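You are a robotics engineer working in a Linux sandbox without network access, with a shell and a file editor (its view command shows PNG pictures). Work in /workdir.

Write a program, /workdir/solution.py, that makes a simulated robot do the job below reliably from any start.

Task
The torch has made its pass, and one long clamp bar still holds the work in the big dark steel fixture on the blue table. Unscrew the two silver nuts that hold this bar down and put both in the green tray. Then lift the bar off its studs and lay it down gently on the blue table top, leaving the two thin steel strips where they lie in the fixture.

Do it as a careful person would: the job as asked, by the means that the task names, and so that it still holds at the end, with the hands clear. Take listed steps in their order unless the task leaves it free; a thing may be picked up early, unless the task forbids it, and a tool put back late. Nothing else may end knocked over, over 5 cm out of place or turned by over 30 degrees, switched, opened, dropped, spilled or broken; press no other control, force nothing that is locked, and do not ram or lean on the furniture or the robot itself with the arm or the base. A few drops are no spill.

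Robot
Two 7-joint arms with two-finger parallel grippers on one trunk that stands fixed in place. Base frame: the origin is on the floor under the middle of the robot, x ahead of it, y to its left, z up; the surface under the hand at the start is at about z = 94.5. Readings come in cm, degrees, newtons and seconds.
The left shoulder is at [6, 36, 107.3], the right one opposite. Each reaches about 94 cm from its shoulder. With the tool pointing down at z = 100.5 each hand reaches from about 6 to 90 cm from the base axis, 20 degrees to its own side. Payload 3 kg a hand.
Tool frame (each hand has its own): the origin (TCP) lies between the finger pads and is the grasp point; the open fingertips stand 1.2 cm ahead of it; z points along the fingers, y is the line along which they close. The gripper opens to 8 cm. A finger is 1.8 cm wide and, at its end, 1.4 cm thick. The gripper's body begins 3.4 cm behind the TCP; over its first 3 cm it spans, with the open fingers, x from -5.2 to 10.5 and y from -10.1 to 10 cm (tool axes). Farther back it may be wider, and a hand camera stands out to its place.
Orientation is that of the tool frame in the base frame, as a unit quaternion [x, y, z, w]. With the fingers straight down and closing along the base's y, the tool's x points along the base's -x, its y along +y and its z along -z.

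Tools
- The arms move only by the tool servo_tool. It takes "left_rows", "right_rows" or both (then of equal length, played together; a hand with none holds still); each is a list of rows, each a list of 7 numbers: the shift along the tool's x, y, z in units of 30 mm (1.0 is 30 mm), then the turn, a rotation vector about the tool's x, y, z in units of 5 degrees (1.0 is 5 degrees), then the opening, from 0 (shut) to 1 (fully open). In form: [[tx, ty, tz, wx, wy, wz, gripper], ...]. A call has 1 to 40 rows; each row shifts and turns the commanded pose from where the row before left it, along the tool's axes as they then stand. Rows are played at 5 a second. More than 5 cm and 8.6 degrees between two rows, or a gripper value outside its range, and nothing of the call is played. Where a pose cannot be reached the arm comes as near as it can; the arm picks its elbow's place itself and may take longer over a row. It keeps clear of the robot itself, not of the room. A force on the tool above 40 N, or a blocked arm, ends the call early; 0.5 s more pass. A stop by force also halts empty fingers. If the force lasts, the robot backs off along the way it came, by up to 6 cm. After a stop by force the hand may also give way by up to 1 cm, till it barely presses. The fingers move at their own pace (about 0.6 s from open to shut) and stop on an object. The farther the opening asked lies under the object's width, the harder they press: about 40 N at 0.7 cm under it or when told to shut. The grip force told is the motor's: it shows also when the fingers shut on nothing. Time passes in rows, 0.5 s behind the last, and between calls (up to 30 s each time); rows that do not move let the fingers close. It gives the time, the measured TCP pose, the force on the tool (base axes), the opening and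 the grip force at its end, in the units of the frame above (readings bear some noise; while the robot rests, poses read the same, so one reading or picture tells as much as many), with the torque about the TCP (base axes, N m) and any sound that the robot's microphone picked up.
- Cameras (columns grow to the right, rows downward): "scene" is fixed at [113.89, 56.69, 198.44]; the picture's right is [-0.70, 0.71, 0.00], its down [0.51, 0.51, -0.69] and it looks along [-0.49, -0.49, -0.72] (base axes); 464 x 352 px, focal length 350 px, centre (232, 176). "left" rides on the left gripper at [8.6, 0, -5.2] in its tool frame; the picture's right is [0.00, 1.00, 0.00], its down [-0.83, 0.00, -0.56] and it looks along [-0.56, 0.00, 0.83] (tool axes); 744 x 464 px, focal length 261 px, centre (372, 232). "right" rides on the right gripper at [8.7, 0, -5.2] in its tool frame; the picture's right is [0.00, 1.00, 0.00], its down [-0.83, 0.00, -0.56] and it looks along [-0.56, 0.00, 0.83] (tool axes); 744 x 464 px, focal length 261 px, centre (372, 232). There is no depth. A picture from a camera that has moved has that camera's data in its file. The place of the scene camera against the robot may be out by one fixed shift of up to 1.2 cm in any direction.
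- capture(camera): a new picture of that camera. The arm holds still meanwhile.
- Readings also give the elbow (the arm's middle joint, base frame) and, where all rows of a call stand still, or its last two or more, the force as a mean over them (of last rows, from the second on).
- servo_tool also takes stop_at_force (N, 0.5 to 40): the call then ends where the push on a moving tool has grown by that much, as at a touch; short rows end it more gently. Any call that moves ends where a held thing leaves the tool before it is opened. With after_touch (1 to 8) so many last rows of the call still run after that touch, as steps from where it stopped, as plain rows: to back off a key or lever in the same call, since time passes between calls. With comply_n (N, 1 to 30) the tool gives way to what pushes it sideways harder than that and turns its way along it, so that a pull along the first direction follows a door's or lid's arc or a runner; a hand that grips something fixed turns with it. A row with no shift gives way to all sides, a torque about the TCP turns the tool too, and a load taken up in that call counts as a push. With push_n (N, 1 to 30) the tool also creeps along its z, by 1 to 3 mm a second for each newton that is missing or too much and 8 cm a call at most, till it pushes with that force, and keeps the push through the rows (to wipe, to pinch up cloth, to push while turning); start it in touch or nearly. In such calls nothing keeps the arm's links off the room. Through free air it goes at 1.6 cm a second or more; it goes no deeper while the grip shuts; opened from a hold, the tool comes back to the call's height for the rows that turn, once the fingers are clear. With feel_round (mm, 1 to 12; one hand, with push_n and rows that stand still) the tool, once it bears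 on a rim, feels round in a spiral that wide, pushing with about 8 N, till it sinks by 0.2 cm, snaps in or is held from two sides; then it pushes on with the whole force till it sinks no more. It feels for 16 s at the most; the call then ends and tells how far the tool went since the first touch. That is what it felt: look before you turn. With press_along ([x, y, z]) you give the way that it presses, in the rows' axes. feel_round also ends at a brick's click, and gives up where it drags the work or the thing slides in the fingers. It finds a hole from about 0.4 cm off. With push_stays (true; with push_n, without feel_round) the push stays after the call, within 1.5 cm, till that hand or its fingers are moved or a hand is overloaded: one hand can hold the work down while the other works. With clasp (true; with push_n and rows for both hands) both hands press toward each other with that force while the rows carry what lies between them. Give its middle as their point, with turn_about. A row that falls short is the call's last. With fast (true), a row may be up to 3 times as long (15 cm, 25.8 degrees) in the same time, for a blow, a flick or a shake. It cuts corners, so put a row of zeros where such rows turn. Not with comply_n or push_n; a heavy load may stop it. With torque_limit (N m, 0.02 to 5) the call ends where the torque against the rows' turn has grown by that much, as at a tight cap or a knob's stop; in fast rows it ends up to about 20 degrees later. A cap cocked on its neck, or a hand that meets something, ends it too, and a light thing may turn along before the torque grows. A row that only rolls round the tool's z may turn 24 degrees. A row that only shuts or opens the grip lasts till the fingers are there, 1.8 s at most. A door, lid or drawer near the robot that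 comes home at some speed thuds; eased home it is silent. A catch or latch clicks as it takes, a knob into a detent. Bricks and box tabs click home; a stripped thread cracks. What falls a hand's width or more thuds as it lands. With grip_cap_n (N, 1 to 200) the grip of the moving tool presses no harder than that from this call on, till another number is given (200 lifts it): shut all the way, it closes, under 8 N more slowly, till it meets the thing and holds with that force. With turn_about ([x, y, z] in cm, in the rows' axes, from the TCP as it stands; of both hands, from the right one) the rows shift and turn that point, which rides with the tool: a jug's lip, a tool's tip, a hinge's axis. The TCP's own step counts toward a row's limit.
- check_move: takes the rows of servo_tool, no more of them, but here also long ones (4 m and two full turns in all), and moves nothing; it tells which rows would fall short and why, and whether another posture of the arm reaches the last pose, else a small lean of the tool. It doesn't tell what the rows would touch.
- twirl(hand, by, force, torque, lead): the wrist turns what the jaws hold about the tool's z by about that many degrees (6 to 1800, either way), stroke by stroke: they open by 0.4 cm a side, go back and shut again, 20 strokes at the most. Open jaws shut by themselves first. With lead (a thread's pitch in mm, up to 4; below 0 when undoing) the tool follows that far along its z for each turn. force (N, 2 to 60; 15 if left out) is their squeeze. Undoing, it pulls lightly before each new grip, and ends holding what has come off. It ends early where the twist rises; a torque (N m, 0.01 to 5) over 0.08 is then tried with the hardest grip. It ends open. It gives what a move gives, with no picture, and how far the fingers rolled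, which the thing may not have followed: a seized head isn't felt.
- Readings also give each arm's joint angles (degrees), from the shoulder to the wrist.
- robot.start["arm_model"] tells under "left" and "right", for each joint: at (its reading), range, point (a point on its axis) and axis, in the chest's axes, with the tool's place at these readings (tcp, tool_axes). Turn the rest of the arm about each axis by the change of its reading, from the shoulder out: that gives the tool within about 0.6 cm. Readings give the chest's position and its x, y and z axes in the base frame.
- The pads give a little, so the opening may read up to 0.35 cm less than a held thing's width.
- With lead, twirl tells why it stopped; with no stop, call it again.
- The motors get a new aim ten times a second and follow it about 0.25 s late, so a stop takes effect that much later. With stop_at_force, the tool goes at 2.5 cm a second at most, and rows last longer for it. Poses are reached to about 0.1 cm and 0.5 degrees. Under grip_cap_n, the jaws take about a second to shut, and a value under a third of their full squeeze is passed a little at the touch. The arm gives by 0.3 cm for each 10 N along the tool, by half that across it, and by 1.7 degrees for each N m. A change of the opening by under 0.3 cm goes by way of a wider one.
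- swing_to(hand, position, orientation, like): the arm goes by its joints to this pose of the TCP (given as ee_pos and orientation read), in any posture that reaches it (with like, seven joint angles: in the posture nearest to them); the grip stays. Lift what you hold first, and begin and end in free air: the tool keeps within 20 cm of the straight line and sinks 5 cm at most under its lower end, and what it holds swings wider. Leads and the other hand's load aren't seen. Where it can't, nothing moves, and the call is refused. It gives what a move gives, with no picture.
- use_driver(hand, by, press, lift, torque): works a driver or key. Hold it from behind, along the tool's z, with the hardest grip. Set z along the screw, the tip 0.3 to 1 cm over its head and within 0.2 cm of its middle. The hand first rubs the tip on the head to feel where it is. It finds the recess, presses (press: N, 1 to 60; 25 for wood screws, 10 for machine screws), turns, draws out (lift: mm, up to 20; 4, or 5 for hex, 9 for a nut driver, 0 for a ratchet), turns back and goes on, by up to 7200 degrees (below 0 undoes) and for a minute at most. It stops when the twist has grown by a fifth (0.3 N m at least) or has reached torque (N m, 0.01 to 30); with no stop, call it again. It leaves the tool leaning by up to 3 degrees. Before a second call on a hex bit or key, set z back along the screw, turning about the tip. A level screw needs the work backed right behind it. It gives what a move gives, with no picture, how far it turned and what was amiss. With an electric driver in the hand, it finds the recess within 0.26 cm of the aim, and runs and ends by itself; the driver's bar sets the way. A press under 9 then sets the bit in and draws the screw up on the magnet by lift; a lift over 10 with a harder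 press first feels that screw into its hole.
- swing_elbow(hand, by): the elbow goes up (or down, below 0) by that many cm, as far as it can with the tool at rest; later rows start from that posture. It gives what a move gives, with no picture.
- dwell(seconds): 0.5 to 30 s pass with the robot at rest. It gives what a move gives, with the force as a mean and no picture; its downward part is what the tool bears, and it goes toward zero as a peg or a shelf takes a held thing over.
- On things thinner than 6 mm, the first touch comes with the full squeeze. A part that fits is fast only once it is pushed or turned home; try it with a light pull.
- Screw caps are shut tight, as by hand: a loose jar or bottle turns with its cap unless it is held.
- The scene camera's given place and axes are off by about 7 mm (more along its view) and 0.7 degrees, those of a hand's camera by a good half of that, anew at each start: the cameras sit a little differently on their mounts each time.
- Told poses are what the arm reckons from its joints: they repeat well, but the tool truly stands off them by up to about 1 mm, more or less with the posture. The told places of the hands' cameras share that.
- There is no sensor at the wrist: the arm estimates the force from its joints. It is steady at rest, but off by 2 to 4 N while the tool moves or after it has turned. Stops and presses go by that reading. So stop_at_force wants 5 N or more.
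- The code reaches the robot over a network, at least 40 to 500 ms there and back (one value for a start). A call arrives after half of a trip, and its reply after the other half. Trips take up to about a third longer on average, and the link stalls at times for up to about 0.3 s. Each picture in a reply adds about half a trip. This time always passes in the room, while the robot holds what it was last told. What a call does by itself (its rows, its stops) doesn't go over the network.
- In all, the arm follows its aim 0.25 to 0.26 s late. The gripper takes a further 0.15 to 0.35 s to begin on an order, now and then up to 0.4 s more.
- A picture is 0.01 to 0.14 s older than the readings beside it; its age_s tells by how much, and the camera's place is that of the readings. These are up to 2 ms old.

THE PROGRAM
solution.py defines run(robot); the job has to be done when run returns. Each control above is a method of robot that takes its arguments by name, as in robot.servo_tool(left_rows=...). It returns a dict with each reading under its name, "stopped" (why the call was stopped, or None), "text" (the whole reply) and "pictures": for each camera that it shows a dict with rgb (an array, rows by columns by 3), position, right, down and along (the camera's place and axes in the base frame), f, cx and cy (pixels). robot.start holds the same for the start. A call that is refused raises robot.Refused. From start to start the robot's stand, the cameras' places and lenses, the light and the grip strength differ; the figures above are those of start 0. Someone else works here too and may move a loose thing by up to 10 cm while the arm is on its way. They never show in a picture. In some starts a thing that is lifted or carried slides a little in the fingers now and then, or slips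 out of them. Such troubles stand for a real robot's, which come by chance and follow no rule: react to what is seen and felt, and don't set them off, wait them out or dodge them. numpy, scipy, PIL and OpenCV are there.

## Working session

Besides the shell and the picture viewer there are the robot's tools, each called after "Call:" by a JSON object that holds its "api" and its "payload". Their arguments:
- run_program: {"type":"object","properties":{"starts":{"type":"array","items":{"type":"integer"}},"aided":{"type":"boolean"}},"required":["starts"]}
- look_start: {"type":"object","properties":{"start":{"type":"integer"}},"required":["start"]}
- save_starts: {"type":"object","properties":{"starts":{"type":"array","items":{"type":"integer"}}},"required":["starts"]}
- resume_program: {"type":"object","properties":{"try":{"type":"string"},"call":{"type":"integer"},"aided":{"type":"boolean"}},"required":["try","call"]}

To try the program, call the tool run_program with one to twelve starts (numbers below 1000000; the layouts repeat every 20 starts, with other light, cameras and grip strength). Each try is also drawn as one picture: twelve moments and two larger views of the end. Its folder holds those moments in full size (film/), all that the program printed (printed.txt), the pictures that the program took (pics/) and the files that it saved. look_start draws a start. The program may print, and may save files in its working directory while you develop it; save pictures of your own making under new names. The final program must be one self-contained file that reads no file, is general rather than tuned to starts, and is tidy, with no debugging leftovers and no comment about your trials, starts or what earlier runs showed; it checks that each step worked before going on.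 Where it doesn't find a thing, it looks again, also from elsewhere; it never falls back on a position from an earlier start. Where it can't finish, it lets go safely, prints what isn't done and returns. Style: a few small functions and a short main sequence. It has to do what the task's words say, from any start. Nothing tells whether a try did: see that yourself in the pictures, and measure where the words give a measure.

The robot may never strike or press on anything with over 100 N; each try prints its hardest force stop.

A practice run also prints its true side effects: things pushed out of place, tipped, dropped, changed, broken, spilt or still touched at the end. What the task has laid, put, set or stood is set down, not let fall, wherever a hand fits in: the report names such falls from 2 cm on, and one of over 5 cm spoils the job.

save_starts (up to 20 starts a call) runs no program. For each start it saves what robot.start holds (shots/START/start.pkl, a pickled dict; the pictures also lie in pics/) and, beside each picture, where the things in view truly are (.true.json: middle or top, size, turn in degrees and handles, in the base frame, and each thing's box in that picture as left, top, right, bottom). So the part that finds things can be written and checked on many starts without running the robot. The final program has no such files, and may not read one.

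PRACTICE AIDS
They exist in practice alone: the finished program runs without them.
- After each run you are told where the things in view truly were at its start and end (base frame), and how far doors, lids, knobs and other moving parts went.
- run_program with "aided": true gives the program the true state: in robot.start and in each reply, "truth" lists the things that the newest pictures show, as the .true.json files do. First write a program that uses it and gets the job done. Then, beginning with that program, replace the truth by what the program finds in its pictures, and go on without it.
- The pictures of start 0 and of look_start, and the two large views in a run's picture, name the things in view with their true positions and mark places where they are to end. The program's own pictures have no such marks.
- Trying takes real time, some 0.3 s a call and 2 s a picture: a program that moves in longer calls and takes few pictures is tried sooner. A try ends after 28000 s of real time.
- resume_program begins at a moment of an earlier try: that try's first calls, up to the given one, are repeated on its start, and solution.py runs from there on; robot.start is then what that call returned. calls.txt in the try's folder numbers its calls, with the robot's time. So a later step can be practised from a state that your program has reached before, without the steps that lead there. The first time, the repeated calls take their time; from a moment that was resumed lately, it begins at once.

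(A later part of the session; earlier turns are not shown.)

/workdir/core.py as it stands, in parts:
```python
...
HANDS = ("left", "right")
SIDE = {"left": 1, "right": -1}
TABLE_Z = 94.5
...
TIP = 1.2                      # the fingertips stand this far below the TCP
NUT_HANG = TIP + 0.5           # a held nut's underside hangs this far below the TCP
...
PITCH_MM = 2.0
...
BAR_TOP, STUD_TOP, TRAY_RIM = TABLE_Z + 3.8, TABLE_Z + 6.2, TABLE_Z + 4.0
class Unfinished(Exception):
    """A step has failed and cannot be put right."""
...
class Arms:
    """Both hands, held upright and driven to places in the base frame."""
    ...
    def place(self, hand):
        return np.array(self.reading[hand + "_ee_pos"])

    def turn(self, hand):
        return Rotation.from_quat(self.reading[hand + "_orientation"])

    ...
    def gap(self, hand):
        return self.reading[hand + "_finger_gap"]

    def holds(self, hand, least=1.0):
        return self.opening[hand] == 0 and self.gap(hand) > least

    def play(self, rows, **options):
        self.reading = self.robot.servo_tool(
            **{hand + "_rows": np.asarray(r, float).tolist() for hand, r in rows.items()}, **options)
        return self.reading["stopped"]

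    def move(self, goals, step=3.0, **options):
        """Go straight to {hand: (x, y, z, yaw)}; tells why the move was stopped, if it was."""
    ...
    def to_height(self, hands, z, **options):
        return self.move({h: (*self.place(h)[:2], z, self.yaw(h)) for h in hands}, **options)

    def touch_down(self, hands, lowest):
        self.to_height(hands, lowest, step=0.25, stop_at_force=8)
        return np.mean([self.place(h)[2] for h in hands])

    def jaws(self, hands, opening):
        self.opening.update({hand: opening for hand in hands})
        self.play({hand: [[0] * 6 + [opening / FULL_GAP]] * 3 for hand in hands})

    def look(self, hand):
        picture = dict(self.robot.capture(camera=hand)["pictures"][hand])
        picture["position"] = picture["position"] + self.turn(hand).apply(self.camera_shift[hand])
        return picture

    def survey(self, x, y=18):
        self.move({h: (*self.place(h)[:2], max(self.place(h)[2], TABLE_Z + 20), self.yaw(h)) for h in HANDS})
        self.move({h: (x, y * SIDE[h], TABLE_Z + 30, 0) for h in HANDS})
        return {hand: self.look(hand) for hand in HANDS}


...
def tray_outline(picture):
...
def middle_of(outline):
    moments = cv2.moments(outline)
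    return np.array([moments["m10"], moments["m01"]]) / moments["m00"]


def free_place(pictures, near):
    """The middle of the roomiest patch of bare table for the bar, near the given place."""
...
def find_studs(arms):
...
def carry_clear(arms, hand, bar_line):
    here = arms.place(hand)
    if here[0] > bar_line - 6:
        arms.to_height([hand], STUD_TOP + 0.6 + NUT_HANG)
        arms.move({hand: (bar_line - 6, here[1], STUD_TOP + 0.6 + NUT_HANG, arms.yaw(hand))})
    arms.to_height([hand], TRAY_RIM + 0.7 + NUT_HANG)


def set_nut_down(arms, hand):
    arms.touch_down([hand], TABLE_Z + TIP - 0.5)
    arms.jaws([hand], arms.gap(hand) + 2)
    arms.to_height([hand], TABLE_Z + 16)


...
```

View /workdir/m0.png

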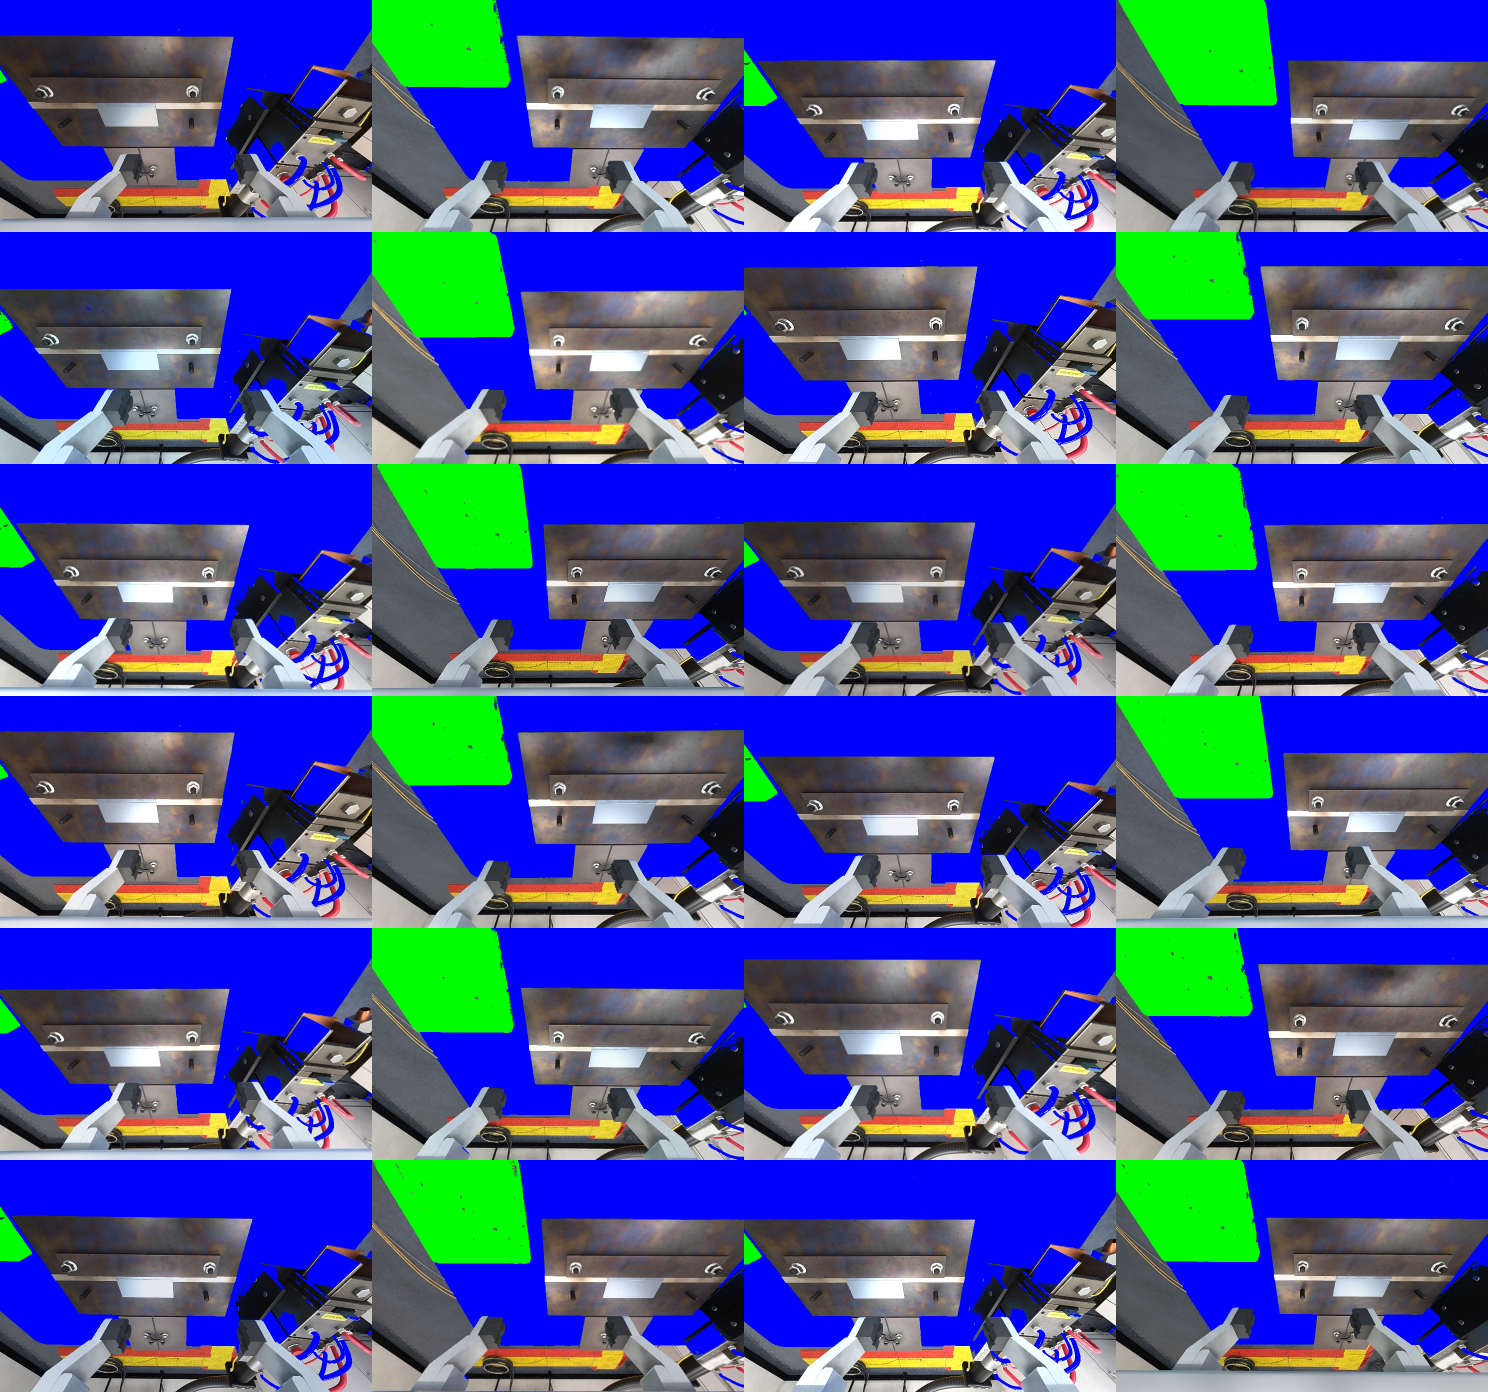

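Call:
{"api": "run_program", "payload": {"starts": [1,2,3,6], "aided": true}}

```text
start 1: the program ran to its end; ended at 873 s after 100 calls; force stops 0; side effects: none; picture: runs/005_start1/film.png
truly, at the start (base frame, cm): steel clamping fixture middle [57.6, 0.8, 97.6], turned -90.0 degrees; clamp bar middle [52.6, 0.8, 97.8], turned -90.0 degrees; blue table top [58.0, 0.0, 94.5], turned -90.0 degrees; steel coupon middle [53.8, 0.8, 97.1], turned -90.0 degrees; steel coupon middle [61.4, 0.8, 97.1], turned -90.0 degrees; flange nut middle [52.6, 19.6, 99.0], turned -90.0 degrees; flange nut middle [52.6, -18.0, 99.0], turned -90.0 degrees; red weld button middle [75.9, 47.6, 108.8], slid to -0.0 (shut 0.0, open 0.5); cover glass drawer middle [59.0, 51.4, 104.7], slid to -0.0 (shut 0.0, open 8.2); green finished work tray middle [40.5, -43.0, 96.5], turned -90.0 degrees; jig bolt middle [86.2, 4.9, 97.4], turned -90.0 degrees; laser welding torch middle [82.9, 53.3, 105.8], turned -99.0 degrees; jig bolt middle [86.2, -3.3, 97.4], turned -90.0 degrees; curved steel piece middle [88.8, 0.8, 97.4], turned -90.0 degrees; square steel workpiece middle [88.1, 0.8, 95.8], turned -90.0 degrees; jig bolt middle [91.8, 3.4, 97.4], turned -90.0 degrees
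truly, at the end (base frame, cm): steel clamping fixture middle [57.6, 0.8, 97.6], turned -90.0 degrees; clamp bar middle [32.0, 0.7, 95.0], turned -90.0 degrees; blue table top [58.0, 0.0, 94.5], turned -90.0 degrees; steel coupon middle [53.8, 0.8, 97.1], turned -90.0 degrees; steel coupon middle [61.4, 0.8, 97.1], turned -90.0 degrees; flange nut middle [40.5, -38.7, 95.6], turned -90.0 degrees; cover glass drawer middle [59.0, 51.4, 104.7], slid to -0.0 (shut 0.0, open 8.2); red weld button middle [75.9, 47.6, 108.8], slid to -0.0 (shut 0.0, open 0.5); green finished work tray middle [40.5, -43.0, 96.5], turned -90.0 degrees; jig bolt middle [86.2, 4.9, 97.4], turned -90.0 degrees; flange nut middle [40.5, -46.9, 95.6], turned 90.0 degrees; jig bolt middle [86.2, -3.3, 97.4], turned -90.0 degrees
truly, parts that move: red weld button slides from 0 (shut) to 5 (open) mm: -0 at the start, -0 to -0 on the way, -0 at the end; cover glass drawer slides from 0 (shut) to 82 (open) mm: -0 at the start, -0 to -0 on the way, -0 at the end
{'left': array([52.6 , 19.64]), 'right': array([ 52.58, -17.95])} [ 40.38604367 -42.82232041] [32.59   0.845]

start 2: the program ran to its end; ended at 897 s after 101 calls; force stops 0; side effects: none; picture: runs/005_start2/film.png
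truly, at the start (base frame, cm): steel clamping fixture middle [62.6, 5.8, 97.6], turned -90.0 degrees; clamp bar middle [57.6, 5.8, 97.8], turned -90.0 degrees; blue table top [63.0, 5.0, 94.5], turned -90.0 degrees; steel coupon middle [58.8, 5.8, 97.1], turned -90.0 degrees; steel coupon middle [66.4, 5.8, 97.1], turned -90.0 degrees; flange nut middle [57.6, 24.6, 99.0], turned -90.0 degrees; flange nut middle [57.6, -13.0, 99.0], turned -90.0 degrees; cover glass drawer middle [64.0, 56.5, 104.7], slid to -0.0 (shut 0.0, open 8.2); red weld button middle [80.9, 52.6, 108.8], slid to -0.0 (shut 0.0, open 0.5); green finished work tray middle [45.5, -38.0, 96.5], turned -90.0 degrees; jig bolt middle [91.2, 9.9, 97.4], turned -90.0 degrees
truly, at the end (base frame, cm): steel clamping fixture middle [62.6, 5.8, 97.6], turned -90.0 degrees; clamp bar middle [37.9, 5.7, 95.0], turned -90.0 degrees; blue table top [63.0, 5.0, 94.5], turned -90.0 degrees; steel coupon middle [58.8, 5.8, 97.1], turned -90.0 degrees; steel coupon middle [66.4, 5.8, 97.1], turned -90.0 degrees; flange nut middle [45.6, -33.7, 95.6], turned -89.0 degrees; green finished work tray middle [45.5, -38.0, 96.5], turned -90.0 degrees; flange nut middle [45.3, -41.8, 95.6], turned 90.0 degrees; cover glass drawer middle [64.0, 56.5, 104.7], slid to -0.0 (shut 0.0, open 8.2)
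truly, parts that move: cover glass drawer slides from 0 (shut) to 82 (open) mm: -0 at the start, -0 to -0 on the way, -0 at the end; red weld button slides from 0 (shut) to 5 (open) mm: -0 at the start, -0 to -0 on the way, -0 at the end
{'left': array([57.58, 24.6 ]), 'right': array([ 57.58, -12.89])} [ 45.37062   -37.6699704] [38.33   5.855]

start 3: the program ran to its end; ended at 892 s after 97 calls; force stops 0; side effects: none; picture: runs/005_start3/film.png
truly, at the start (base frame, cm): steel clamping fixture middle [62.6, 0.8, 97.6], turned -90.0 degrees; clamp bar middle [57.6, 0.8, 97.8], turned -90.0 degrees; blue table top [63.0, 0.0, 94.5], turned -90.0 degrees; steel coupon middle [58.8, 0.8, 97.1], turned -90.0 degrees; steel coupon middle [66.4, 0.8, 97.1], turned -90.0 degrees; flange nut middle [57.6, 19.6, 99.0], turned -90.0 degrees; flange nut middle [57.6, -18.0, 99.0], turned -90.0 degrees; cover glass drawer middle [64.0, 51.4, 104.7], slid to -0.0 (shut 0.0, open 8.2); green finished work tray middle [45.5, -43.0, 96.5], turned -90.0 degrees; red weld button middle [80.9, 47.5, 108.8], slid to -0.0 (shut 0.0, open 0.5)
truly, at the end (base frame, cm): steel clamping fixture middle [62.6, 0.8, 97.6], turned -90.0 degrees; clamp bar middle [38.0, 0.8, 96.0], turned -90.0 degrees; blue table top [63.0, 0.0, 94.5], turned -90.0 degrees; steel coupon middle [58.8, 0.8, 97.1], turned -90.0 degrees; steel coupon middle [66.4, 0.8, 97.1], turned -90.0 degrees; green finished work tray middle [45.5, -43.0, 96.5], turned -90.0 degrees; cover glass drawer middle [64.0, 51.4, 104.7], slid to -0.0 (shut 0.0, open 8.2); flange nut middle [45.6, -46.7, 95.6], turned 90.0 degrees; red weld button middle [80.9, 47.5, 108.8], slid to -0.0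 (shut 0.0, open 0.5)
truly, parts that move: cover glass drawer slides from 0 (shut) to 82 (open) mm: -0 at the start, -0 to -0 on the way, -0 at the end; red weld button slides from 0 (shut) to 5 (open) mm: -0 at the start, -0 to -0 on the way, -0 at the end
{'left': array([57.7 , 19.64]), 'right': array([ 57.65, -18.  ])} [ 45.48136796 -42.74584992] [37.675  0.82 ]

start 6: the program ran to its end; ended at 920 s after 101 calls; force stops 0; side effects: none; picture: runs/005_start6/film.png
truly, at the start (base frame, cm): steel clamping fixture middle [62.6, 0.8, 97.6], turned -90.0 degrees; clamp bar middle [57.6, 0.8, 97.8], turned -90.0 degrees; blue table top [63.0, 0.0, 94.5], turned -90.0 degrees; steel coupon middle [58.8, 0.8, 97.1], turned -90.0 degrees; steel coupon middle [66.4, 0.8, 97.1], turned -90.0 degrees; flange nut middle [57.6, 19.6, 99.0], turned -90.0 degrees; flange nut middle [57.6, -18.0, 99.0], turned -90.0 degrees; green finished work tray middle [45.5, -43.0, 96.5], turned -90.0 degrees; cover glass drawer middle [64.0, 51.4, 104.7], slid to -0.0 (shut 0.0, open 8.2); red weld button middle [80.9, 47.5, 108.8], slid to -0.0 (shut 0.0, open 0.5)
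truly, at the end (base frame, cm): steel clamping fixture middle [62.6, 0.8, 97.6], turned -90.0 degrees; clamp bar middle [37.3, 0.9, 95.0], turned -90.0 degrees; blue table top [63.0, 0.0, 94.5], turned -90.0 degrees; steel coupon middle [58.8, 0.8, 97.1], turned -90.0 degrees; steel coupon middle [66.4, 0.8, 97.1], turned -90.0 degrees; flange nut middle [45.6, -39.1, 95.6], turned -90.0 degrees; green finished work tray middle [45.5, -43.0, 96.5], turned -90.0 degrees; cover glass drawer middle [64.0, 51.4, 104.7], slid to -0.0 (shut 0.0, open 8.2); flange nut middle [45.7, -47.1, 95.6], turned 90.0 degrees; red weld button middle [80.9, 47.5, 108.8], slid to -0.0 (shut 0.0, open 0.5)
truly, parts that move: cover glass drawer slides from 0 (shut) to 82 (open) mm: -0 at the start, -0 to -0 on the way, -0 at the end; red weld button slides from 0 (shut) to 5 (open) mm: -0 at the start, -0 to -0 on the way, -0 at the end
{'left': array([57.62, 19.53]), 'right': array([ 57.57, -18.07])} [ 45.64442583 -43.07192096] [37.595  0.73 ]
```

```bash
cd /workdir; cut -c1-220 runs/005_start3/log.txt | sed -n '24,200p'
```

```text
17 servo r t29 [57.63, -17.97, 101.77] -0 F[-1.2, -0.2, 0.4] gap 4.99 0  
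18 servo r t32 [57.68, -18.02, 99.48] -0 F[2.3, 0.1, 1.2] gap 4.99 0 T stopped in row 12 (right hand): the force on the tool changed by as much as was asked; the commanded pose now lies on the row's line, as far along as
19 servo r t33 [57.57, -18.03, 99.97] 0 F[2.1, 0.1, -1.1] gap 4.99 0  
20 servo r t35 [57.58, -17.98, 99.96] 0 F[2.0, 1.8, -1.4] gap 2.32 40  
21 twirl r t96 [57.54, -18.0, 100.41] -149 F[2.3, -1.5, -3.0] gap 3.63 0  fingers rolled: -751.0 | strokes: 6
22 twirl r t159 [57.59, -18.0, 100.87] -149 F[2.4, -2.9, -1.8] gap 3.61 0  fingers rolled: -720.0 | strokes: 5
23 twirl r t223 [57.55, -18.01, 101.3] -159 F[3.5, -1.3, -2.1] gap 3.61 0  fingers rolled: -710.0 | strokes: 5
24 twirl r t285 [57.55, -18.01, 101.7] -158 F[3.4, -2.6, -1.6] gap 3.73 0  fingers rolled: -720.0 | strokes: 5
25 twirl r t361 [57.59, -17.99, 102.23] -158 F[2.0, -1.9, -1.4] gap 3.61 0  fingers rolled: -900.0 | strokes: 6
26 twirl r t407 [57.61, -17.99, 102.98] -158 F[3.5, -2.1, -1.9] gap 2.32 40  fingers rolled: -540.0 | strokes: 4 | stopped: it has come off its thread and is still held
27 servo r t408 [57.62, -18.01, 103.06] -158 F[4.0, -1.8, -2.3] gap 2.32 40  
28 servo r t409 [51.71, -18.01, 102.98] -158 F[4.4, -1.6, -2.6] gap 2.32 40  
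29 servo r t410 [51.7, -17.98, 100.94] -158 F[3.3, -2.2, -2.0] gap 2.32 40  
30 servo r t416 [45.54, -46.73, 101.0] 0 F[2.4, -0.7, -0.4] gap 2.3 40  
31 cap right [('clamp b', [57.6, 0.8, 97.8], -90.0, 0), ('flange ', [45.6, -46.7, 99.6], 90.0, 1), ('green f', [45.5, -43.0, 96.5], -90.0, 0), ('flange ', [57.6, 19.6, 99.0], -90.0, 0)]
32 servo r t421 [45.59, -46.71, 97.03] -0 F[-0.7, 0.4, 1.3] gap 2.3 40 T stopped in row 19 (right hand): the force on the tool changed by as much as was asked; the commanded pose now lies on the row's line, as far along 
33 servo r t423 [45.59, -46.71, 97.03] -0 F[-0.8, 0.6, 1.0] gap 4.3 0  
34 servo r t425 [45.51, -46.7, 110.47] -0 F[-1.2, 1.3, 1.0] gap 4.3 0  
35 servo l t426 [57.68, 19.7, 108.3] 0 F[0.1, 0.7, 0.2] gap 4.99 0  
36 servo l t427 [57.63, 19.64, 101.68] 0 F[-1.1, 0.5, -1.3] gap 4.99 0  
37 servo l t430 [57.68, 19.62, 99.56] 0 F[-0.9, 1.0, 2.0] gap 4.99 0 T stopped in row 12 (left hand): the force on the tool changed by as much as was asked; the commanded pose now lies on the row's line, as far along as 
38 servo l t431 [57.65, 19.63, 99.97] 0 F[-0.1, -0.5, 1.0] gap 4.99 0  
39 servo l t433 [57.67, 19.6, 100.02] 0 F[-1.3, -3.9, 1.4] gap 2.32 40  
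40 twirl l t503 [57.6, 19.58, 100.43] 81 F[-0.5, 2.2, 0.7] gap 3.63 0  fingers rolled: -801.0 | strokes: 6
41 twirl l t564 [57.62, 19.58, 100.85] 81 F[-0.9, 1.3, 1.2] gap 3.73 0  fingers rolled: -720.0 | strokes: 5
42 twirl l t626 [57.62, 19.53, 101.23] 72 F[0.0, 1.4, 1.3] gap 3.73 0  fingers rolled: -710.0 | strokes: 5
43 twirl l t690 [57.62, 19.56, 101.63] 81 F[0.6, 1.1, 0.6] gap 3.63 0  fingers rolled: -730.0 | strokes: 5
44 twirl l t752 [57.59, 19.6, 102.07] 81 F[-0.5, 0.7, 1.3] gap 3.73 0  fingers rolled: -720.0 | strokes: 5
45 twirl l t812 [57.6, 19.62, 102.92] 81 F[0.9, 1.1, 0.4] gap 2.32 40  fingers rolled: -720.0 | strokes: 5 | stopped: it has come off its thread and is still held
46 servo l t813 [57.62, 19.61, 103.0] 81 F[0.3, 0.5, 0.4] gap 2.32 40  
47 servo l t814 [51.68, 19.59, 103.0] 81 F[0.1, 1.1, 0.5] gap 2.32 40  
48 servo l t815 [51.7, 19.64, 100.94] 81 F[1.0, 1.4, 0.6] gap 2.32 40  
49 servo l t818 [37.69, 0.71, 100.96] 0 F[-0.8, 0.5, 0.5] gap 2.32 40  
50 servo l t824 [37.74, 0.69, 96.26] 0 F[1.1, -1.7, 0.0] gap 2.32 40 T stopped in row 23 (left hand): the force on the tool changed by as much as was asked; the commanded pose now lies on the row's line, as far along as 
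51 servo l t826 [37.74, 0.69, 96.26] 0 F[1.1, -1.5, -0.5] gap 4.32 0  
52 servo l t827 [37.73, 0.69, 110.5] 0 F[0.5, -1.0, -0.6] gap 4.32 0  
53 servo l t828 [37.75, 0.71, 114.49] 0 F[1.2, -0.7, -0.5] gap 4.32 0  
53 servo r t828 [45.5, -46.69, 114.51] -0 F[0.1, -0.4, 0.3] gap 4.3 0  
54 servo l t831 [32.02, 24.02, 124.39] 0 F[2.4, -1.1, 1.2] gap 4.32 0  
54 servo r t831 [31.99, -24.06, 124.62] -0 F[-0.8, 0.8, -0.4] gap 4.3 0  
55 cap left [('clamp b', [57.6, 0.8, 97.8], -90.0, 0), ('green f', [45.5, -43.0, 96.5], -90.0, 0), ('flange ', [37.7, 0.7, 95.2], -90.0, 0), ('flange ', [45.6, -46.7, 95.6], 90.0, 0)]
56 cap right [('clamp b', [57.6, 0.8, 97.8], -90.0, 0), ('green f', [45.5, -43.0, 96.5], -90.0, 0), ('flange ', [37.7, 0.7, 95.2], -90.0, 0), ('flange ', [45.6, -46.7, 95.6], 90.0, 0)]
57 servo r t835 [44.6, 0.89, 107.54] 0 F[-2.1, 1.3, 0.2] gap 5.5 0  
58 cap right [('clamp b', [57.6, 0.8, 97.8], -90.0, 0), ('flange ', [37.7, 0.7, 95.2], -90.0, 0)]
59 servo r t837 [37.91, 0.69, 103.47] 0 F[-1.6, 1.2, -0.3] gap 5.5 0  
60 servo r t838 [37.86, 0.74, 98.51] 0 F[-1.6, 1.5, -0.7] gap 5.5 0  
61 servo r t841 [37.84, 0.75, 95.75] 0 F[-0.8, -0.4, 1.3] gap 5.5 0 T stopped in row 14 (right hand): the force on the tool changed by as much as was asked; the commanded pose now lies on the row's line, as far along as 
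62 servo r t842 [37.86, 0.74, 96.28] 0 F[-0.6, 0.5, 0.5] gap 5.5 0  
63 servo r t844 [37.88, 0.73, 96.27] 0 F[0.3, -0.1, 0.8] gap 2.32 41  
64 servo r t845 [37.9, 0.7, 100.9] 0 F[1.4, -0.8, -1.8] gap 2.32 40  
65 servo r t847 [41.56, -18.55, 100.91] 0 F[0.0, -1.2, 0.3] gap 0.0 31  stopped in row 9 (right hand): the held thing left the tool; the commanded pose is now the measured one
66 servo l t849 [32.01, 24.01, 124.4] -0 F[0.8, -0.7, 0.5] gap 4.32 0  
66 servo r t849 [41.6, -18.48, 114.52] 0 F[0.4, -1.5, 0.2] gap 0.0 31  
67 servo l t851 [31.98, 17.97, 124.54] -0 F[1.6, -1.5, 0.6] gap 4.32 0  
67 servo r t851 [31.93, -17.94, 124.45] -0 F[-0.3, -0.9, 0.4] gap 0.0 31  
68 cap left [('clamp b', [57.6, 0.8, 97.8], -90.0, 0), ('flange ', [38.2, -11.3, 95.2], 62.0, 180), ('green f', [45.5, -43.0, 96.5], -90.0, 0), ('flange ', [45.6, -46.7, 95.6], 90.0, 0)]
69 cap right [('clamp b', [57.6, 0.8, 97.8], -90.0, 0), ('flange ', [38.2, -11.3, 95.2], 62.0, 180), ('green f', [45.5, -43.0, 96.5], -90.0, 0), ('flange ', [45.6, -46.7, 95.6], 90.0, 0)]
70 servo l t855 [57.67, 13.97, 112.14] -90 F[0.7, -1.9, 0.2] gap 8.0 0  
70 servo r t855 [57.7, -12.16, 112.24] 90 F[0.8, -1.8, -1.4] gap 8.0 0  
71 cap left [('clamp b', [57.6, 0.8, 97.8], -90.0, 0), ('flange ', [38.2, -11.3, 95.2], 62.0, 180), ('green f', [45.5, -43.0, 96.5], -90.0, 0), ('flange ', [45.6, -46.7, 95.6], 90.0, 0)]
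72 cap right [('clamp b', [57.6, 0.8, 97.8], -90.0, 0), ('flange ', [38.2, -11.3, 95.2], 62.0, 180), ('green f', [45.5, -43.0, 96.5], -90.0, 0), ('flange ', [45.6, -46.7, 95.6], 90.0, 0)]
73 servo l t857 [57.65, 13.88, 100.81] -90 F[0.8, -2.9, 1.3] gap 8.0 0  
73 servo r t857 [57.57, -12.09, 100.85] 90 F[0.1, -1.9, -0.2] gap 8.0 0  
74 servo l t861 [57.71, 13.91, 98.24] -90 F[0.1, 0.8, 0.7] gap 8.0 0 T stopped in row 14 (right hand): the force on the tool changed by as much as was asked; the commanded pose now lies on the row's line, as far along as
74 servo r t861 [57.55, -12.14, 98.21] 90 F[-0.1, -0.7, 1.6] gap 8.0 0 T stopped in row 14 (right hand): the force on the tool changed by as much as was asked; the commanded pose now lies on the row's line, as far along 
75 servo l t862 [57.71, 13.87, 98.35] -90 F[0.5, -0.6, -0.2] gap 8.0 0  
75 servo r t862 [57.58, -12.14, 98.34] 90 F[-0.1, -0.5, 0.3] gap 8.0 0  
76 servo l t864 [57.72, 13.84, 98.35] -90 F[-0.3, 1.5, 0.4] gap 6.99 40  
76 servo r t864 [57.57, -12.17, 98.31] 90 F[-0.3, -3.5, -1.8] gap 6.99 40  
77 cap left [('clamp b', [57.6, 0.8, 97.8], -90.0, 0), ('flange ', [38.2, -11.3, 95.2], 62.0, 180), ('green f', [45.5, -43.0, 96.5], -90.0, 0), ('flange ', [45.6, -46.7, 95.6], 90.0, 0)]
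78 cap right [('clamp b', [57.6, 0.8, 97.8], -90.0, 0), ('flange ', [38.2, -11.3, 95.2], 62.0, 180), ('green f', [45.5, -43.0, 96.5], -90.0, 0), ('flange ', [45.6, -46.7, 95.6], 90.0, 0)]
79 servo l t868 [57.72, 13.91, 102.46] -90 F[-0.1, 0.5, -12.3] gap 6.99 40  
79 servo r t868 [57.63, -12.14, 102.64] 90 F[1.5, -0.3, -10.7] gap 6.99 40  
80 servo l t870 [51.75, 13.79, 102.69] -90 F[-1.6, 2.1, -11.9] gap 6.97 40  
80 servo r t870 [51.7, -12.23, 102.48] 90 F[1.1, 0.3, -10.4] gap 6.99 40  
81 servo l t872 [49.66, 13.81, 99.41] -90 F[-2.3, -1.2, -9.7] gap 6.99 40  
81 servo r t872 [49.58, -12.2, 99.37] 90 F[2.5, 2.0, -12.4] gap 6.99 40  
82 servo l t874 [38.01, 13.88, 99.43] -90 F[0.7, -0.3, -11.9] gap 6.97 40  
82 servo r t874 [37.96, -12.17, 99.44] 90 F[-0.1, 0.9, -10.1] gap 6.99 40  
83 servo l t877 [38.04, 13.86, 97.02] -90 F[-2.2, -1.0, -11.4] gap 6.97 39 T stopped in row 12 (right hand): the force on the tool changed by as much as was asked; the commanded pose now lies on the row's line, as far al
83 servo r t877 [37.94, -12.16, 97.13] 90 F[0.0, 0.5, -10.8] gap 6.99 40 T stopped in row 12 (right hand): the force on the tool changed by as much as was asked; the commanded pose now lies on the row's line, as far alon
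84 cap left [('clamp b', [38.0, 0.8, 96.0], -90.0, 2), ('flange ', [38.2, -11.3, 95.2], 62.0, 180), ('green f', [45.5, -43.0, 96.5], -90.0, 0), ('flange ', [45.6, -46.7, 95.6], 90.0, 0)]
85 cap right [('clamp b', [38.0, 0.8, 96.0], -90.0, 2), ('flange ', [38.2, -11.3, 95.2], 62.0, 180), ('green f', [45.5, -43.0, 96.5], -90.0, 0), ('flange ', [45.6, -46.7, 95.6], 90.0, 0)]
86 servo l t880 [37.96, 13.86, 96.99] -90 F[-1.1, 0.6, -0.3] gap 8.0 0  
86 servo r t880 [37.96, -12.14, 97.14] 90 F[0.8, -0.2, 0.3] gap 8.0 0  
87 servo l t882 [38.01, 13.9, 114.58] -90 F[-0.5, -0.6, -0.2] gap 8.0 0  
87 servo r t882 [37.86, -12.23, 114.52] 90 F[-1.0, 0.0, -0.2] gap 8.0 0  
88 cap left [('clamp b', [38.0, 0.8, 96.0], -90.0, 3), ('flange ', [38.2, -11.3, 95.3], 62.0, 178), ('green f', [45.5, -43.0, 96.5], -90.0, 0), ('flange ', [45.6, -46.7, 95.6], 90.0, 0)]
89 cap right [('clamp b', [38.0, 0.8, 96.0], -90.0, 3), ('flange ', [38.2, -11.3, 95.3], 62.0, 178), ('green f', [45.5, -43.0, 96.5], -90.0, 0), ('flange ', [45.6, -46.7, 95.6], 90.0, 0)]
90 servo l t883 [38.01, 13.9, 114.56] -90 F[-0.1, 0.0, -0.4] gap 8.0 0  
90 servo r t883 [37.88, -12.19, 114.5] 90 F[-0.2, 1.0, 0.3] gap 8.0 0  
91 servo l t886 [31.96, 17.97, 124.46] -0 F[0.2, 1.1, -1.2] gap 8.0 0  
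91 servo r t886 [32.0, -18.05, 124.49] -0 F[0.3, 2.6, 0.4] gap 8.0 0  
92 cap left [('clamp b', [38.0, 0.8, 96.0], -90.0, 3), ('flange ', [38.2, -11.3, 95.3], 62.0, 178), ('green f', [45.5, -43.0, 96.5], -90.0, 0), ('flange ', [45.6, -46.7, 95.6], 90.0, 0)]
93 cap right [('clamp b', [38.0, 0.8, 96.0], -90.0, 3), ('flange ', [38.2, -11.3, 95.3], 62.0, 178), ('green f', [45.5, -43.0, 96.5], -90.0, 0), ('flange ', [45.6, -46.7, 95.6], 90.0, 0)]
94 servo l t888 [31.96, 17.98, 124.47] -0 F[0.4, 0.2, -0.8] gap 8.0 0  
94 servo r t888 [31.97, -18.02, 124.47] 0 F[0.6, 1.6, 0.7] gap 8.0 0  
95 servo l t891 [55.02, 18.04, 124.39] -0 F[-0.6, 0.2, 0.2] gap 8.0 0  
95 servo r t891 [55.01, -17.93, 124.52] 0 F[-0.9, 2.4, 0.7] gap 8.0 0  
96 cap left [('clamp b', [38.0, 0.8, 96.0], -90.0, 3), ('flange ', [38.2, -11.3, 95.3], 62.0, 178), ('green f', [45.5, -43.0, 96.5], -90.0, 0), ('flange ', [45.6, -46.7, 95.6], 90.0, 0)]
97 cap right [('clamp b', [38.0, 0.8, 96.0], -90.0, 3), ('flange ', [38.2, -11.3, 95.3], 62.0, 178), ('green f', [45.5, -43.0, 96.5], -90.0, 0), ('flange ', [45.6, -46.7, 95.6], 90.0, 0)]
```

```bash
cd /workdir; cat > mp.py <<'E'
import sys,cv2,numpy as np,pickle
out=sys.argv[1]; cols=int(sys.argv[2]); fs=sys.argv[3:]
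ims=[np.ascontiguousarray(cv2.resize(pickle.load(open(f,'rb'))['pic']['rgb'],(744,464))[:,:,::-1]) for f in fs]
for im,f in zip(ims,fs): cv2.putText(im,f[-32:],(5,15),0,0.5,(0,255,255),1)
while len(ims)%cols: ims.append(ims[0]*0)
cv2.imwrite(out,np.vstack([np.hstack(ims[i:i+cols]) for i in range(0,len(ims),cols)]))
E
p=runs/005_start3; python3 mp.py m0.png 2 $p/cap031* $p/cap058* $p/cap069* $p/cap072* $p/cap078* $p/cap089* $p/cap093* $p/cap097*
```

```text
(no output)
```

View /workdir/m0.png

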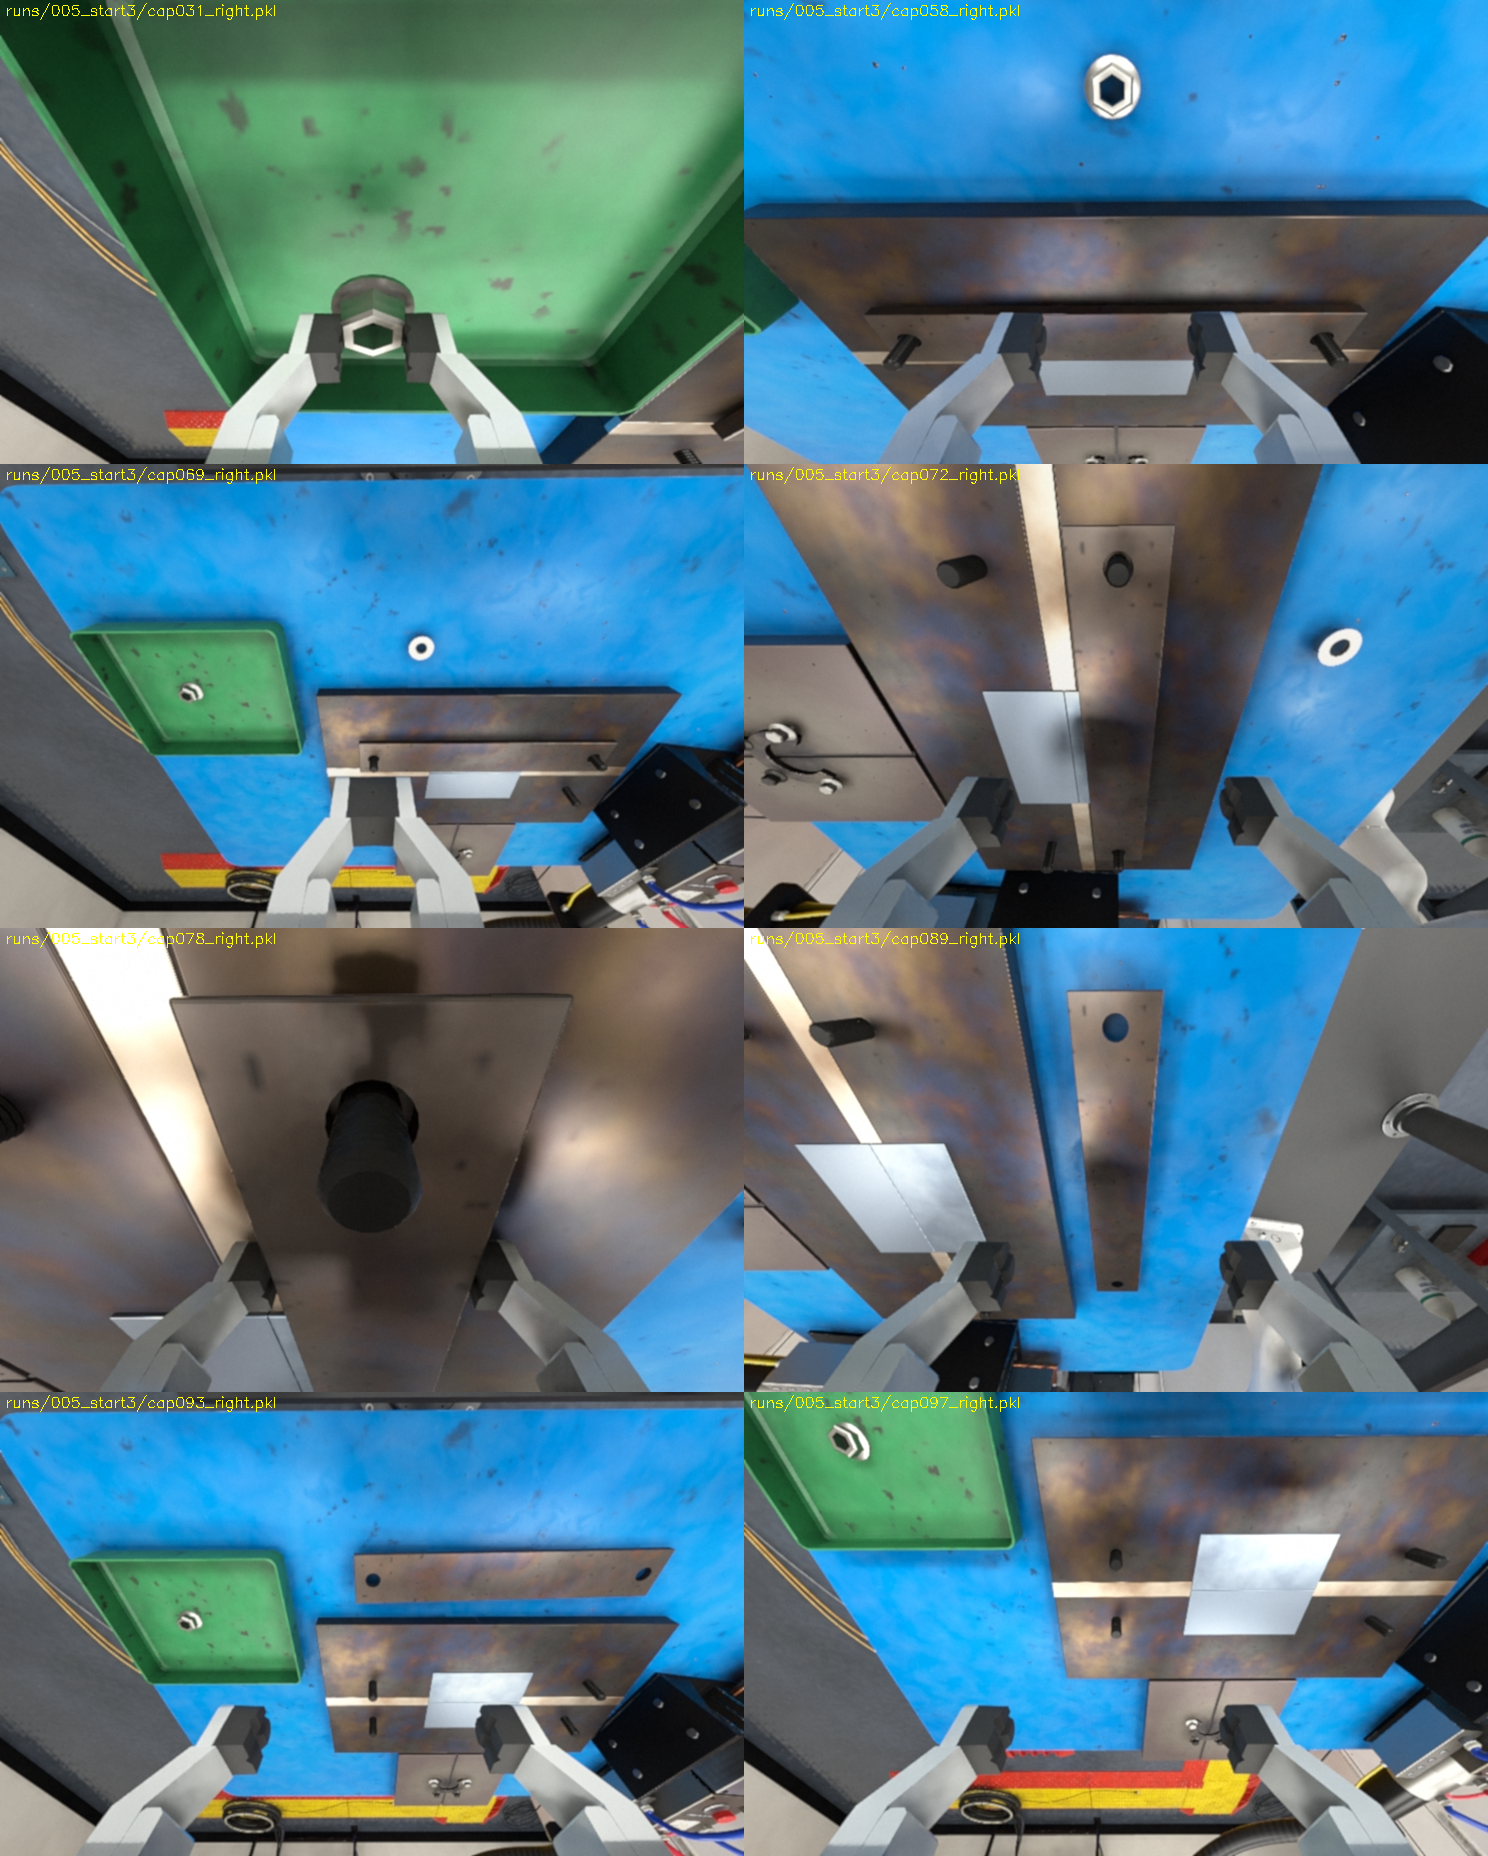

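```bash
cd /workdir; cat > devlib.py <<'E'


# ---- practice helpers
def fast_strokes(arms, studs, n=17):
    y0={'left':-180,'right':-60}
    arms.opening={h:4.2 for h in HANDS}
    arms.move({h:(*studs[h],BAR_TOP+8,y0[h]) for h in HANDS})
    arms.move({h:(*studs[h],BAR_TOP+3.5,y0[h]) for h in HANDS})
    g=4.2/8
    for k in range(n):
        arms.move({h:(*studs[h],BAR_TOP+NUT_HANG+0.07+k*0.1333,y0[h]) for h in HANDS},step=1)
        rows=[[0]*7]*2+[[0,0,0,0,0,-4.8,0]]*10+[[0]*7]+[[0]*6+[g]]*2+[[0,0,0,0,0,4.8,g]]*10
        arms.play({h:rows for h in HANDS})
    arms.to_height(HANDS,BAR_TOP+12)
    arms.move({h:(*studs[h],BAR_TOP+12,0) for h in HANDS})
def finish_nut(arms,hand,stud,yaw=0):
    arms.opening[hand]=5.0
    arms.move({hand:(*stud,BAR_TOP+10,yaw)})
    arms.move({hand:(*stud,BAR_TOP+NUT_HANG+2.25,yaw)},step=1.5)
    arms.jaws([hand],0)
    for _ in range(3):
        arms.reading=arms.robot.twirl(hand=hand,by=-1800,force=40,lead=-PITCH_MM)
        if 'come off' in (arms.reading['stopped'] or ''): return BAR_TOP
    raise Unfinished('dev: not off')
def truth(arms,name):
    out={}
    for c in ('scene','right','left'):
        for t in arms.robot._r.capture(camera=c)['truth']:
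            if t['name']==name: out[tuple(t['centre'])]=t
        if len(out)>=(2 if name=='flange nut' else 1): break
    return list(out.values())
def note(arms,*a): arms.robot.f.write('## '+' '.join(str(x) for x in a)+'\n')
E
cat > t_drop.py <<'E'

def run(robot):
    arms=Arms(robot)
    rng=np.random.default_rng(int(abs(robot.start['left_ee_pos'][0])*100))
    pictures=arms.survey(32)
    tray=middle_of(tray_outline(pictures['right']))
    studs=find_studs(arms); middle=(studs['left']+studs['right'])/2
    spot=free_place(pictures,middle)
    fast_strokes(arms,studs)
    finish_nut(arms,'right',studs['right'])
    h='right'; s=studs[h]
    hi,lo=STUD_TOP+0.6+NUT_HANG,TRAY_RIM+0.9+NUT_HANG
    arms.move({h:(*s,hi+1,0)})
    plans=[((s[0],s[1]+4),(-1,0),hi),((s[0]-4,s[1]),(-1,0),hi),((s[0]-10,s[1]),(-1,0),lo),((spot[0],s[1]+12),(0,-1),lo),((tray[0]-5,tray[1]+17),(0,-1),lo),((tray[0]-3,tray[1]+9),(0.3,-1),lo)]
    for k,(p,d,z) in enumerate(plans):
        p=np.array(p)+rng.uniform(-1,1,2); d=np.array(d)
        arms.to_height([h],hi+1); arms.move({h:(*p,hi+1,0)}); arms.to_height([h],z)
        if k%2:
            arms.play({h:[[0,0,0,0,rng.choice([-1.5,1.5]),0,0]]*3})
        v=arms.turn(h).inv().apply([*d*1.0,0])/3
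        arms.play({h:[[*v,0,0,0,0]]+[[*v,0,0,0,0.5]]*4})
        arms.opening[h]=8
        arms.survey(32); arms.survey(55)
        t=min(truth(arms,'flange nut'),key=lambda t:t['centre'][1]); note(arms,'drop',k,p,t)
        c=np.array(t['centre'])
        arms.move({h:(c[0]+7.6,c[1],TABLE_Z+16,0)}); arms.look(h)
        for yaw in (0,90,45):
            arms.opening[h]=5.5
            arms.move({h:(*c[:2],TABLE_Z+11,yaw)}); arms.to_height([h],c[2]+4)
            lv=arms.touch_down([h],TABLE_Z+TIP-0.6)-TIP
            arms.to_height([h],lv+NUT_HANG); arms.jaws([h],0); arms.to_height([h],hi+1)
            note(arms,'pick',yaw,arms.holds(h),arms.gap(h))
            if arms.holds(h): break
        else: break
    if arms.holds(h):
        arms.move({h:(*tray,hi,0)}); set_nut_down(arms,h)
    arms.survey(45,24)
    finish_nut(arms,'left',studs['left']); carry_clear(arms,'left',middle[0])
    arms.move({'left':(spot[0]-3,38,arms.place('left')[2],0)}); set_nut_down(arms,'left')
    arms.survey(45)
    along=np.array([0,1.])
    def both(at,z): return {q:(*(at+13*SIDE[q]*along),z,-90*SIDE[q]) for q in HANDS}
    at=middle
    for k,(dx,z,who) in enumerate([(rng.uniform(0.5,4),102.7,HANDS if rng.random()<0.5 else ('left',)),(9,99.3,HANDS),(rng.uniform(11,15),99.3,('right',))]):
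        arms.opening={q:8 for q in HANDS}
        arms.move(both(at,TABLE_Z+16)); arms.to_height(HANDS,TABLE_Z+9)
        zz=arms.touch_down(HANDS,TABLE_Z)+0.15; arms.to_height(HANDS,zz); arms.jaws(HANDS,0)
        if not all(arms.holds(q,6) for q in HANDS): break
        arms.move(both(at,max(z,102.7 if k==0 else 0)),step=0.6); arms.move(both(middle-[dx,0],z),step=1)
        arms.jaws(who,7.5); arms.jaws(who,0)
        note(arms,'bar drop',dx,who,truth(arms,'clamp bar'))
        for q in HANDS:
            if arms.holds(q,6): arms.touch_down([q],TABLE_Z)
        arms.jaws(HANDS,8); arms.to_height(HANDS,TABLE_Z+18)
        arms.look('left'); arms.look('right'); arms.survey(45)
        t=truth(arms,'clamp bar')[0]; note(arms,'bar lies',t,truth(arms,'steel coupon'))
        at=np.array(t['centre'][:2])
        if t['tilt']>6 or abs(t['yaw']+90)>2: break
E
cat core.py devlib.py t_drop.py shim.py > solution.py
```

```text
(no output)
```

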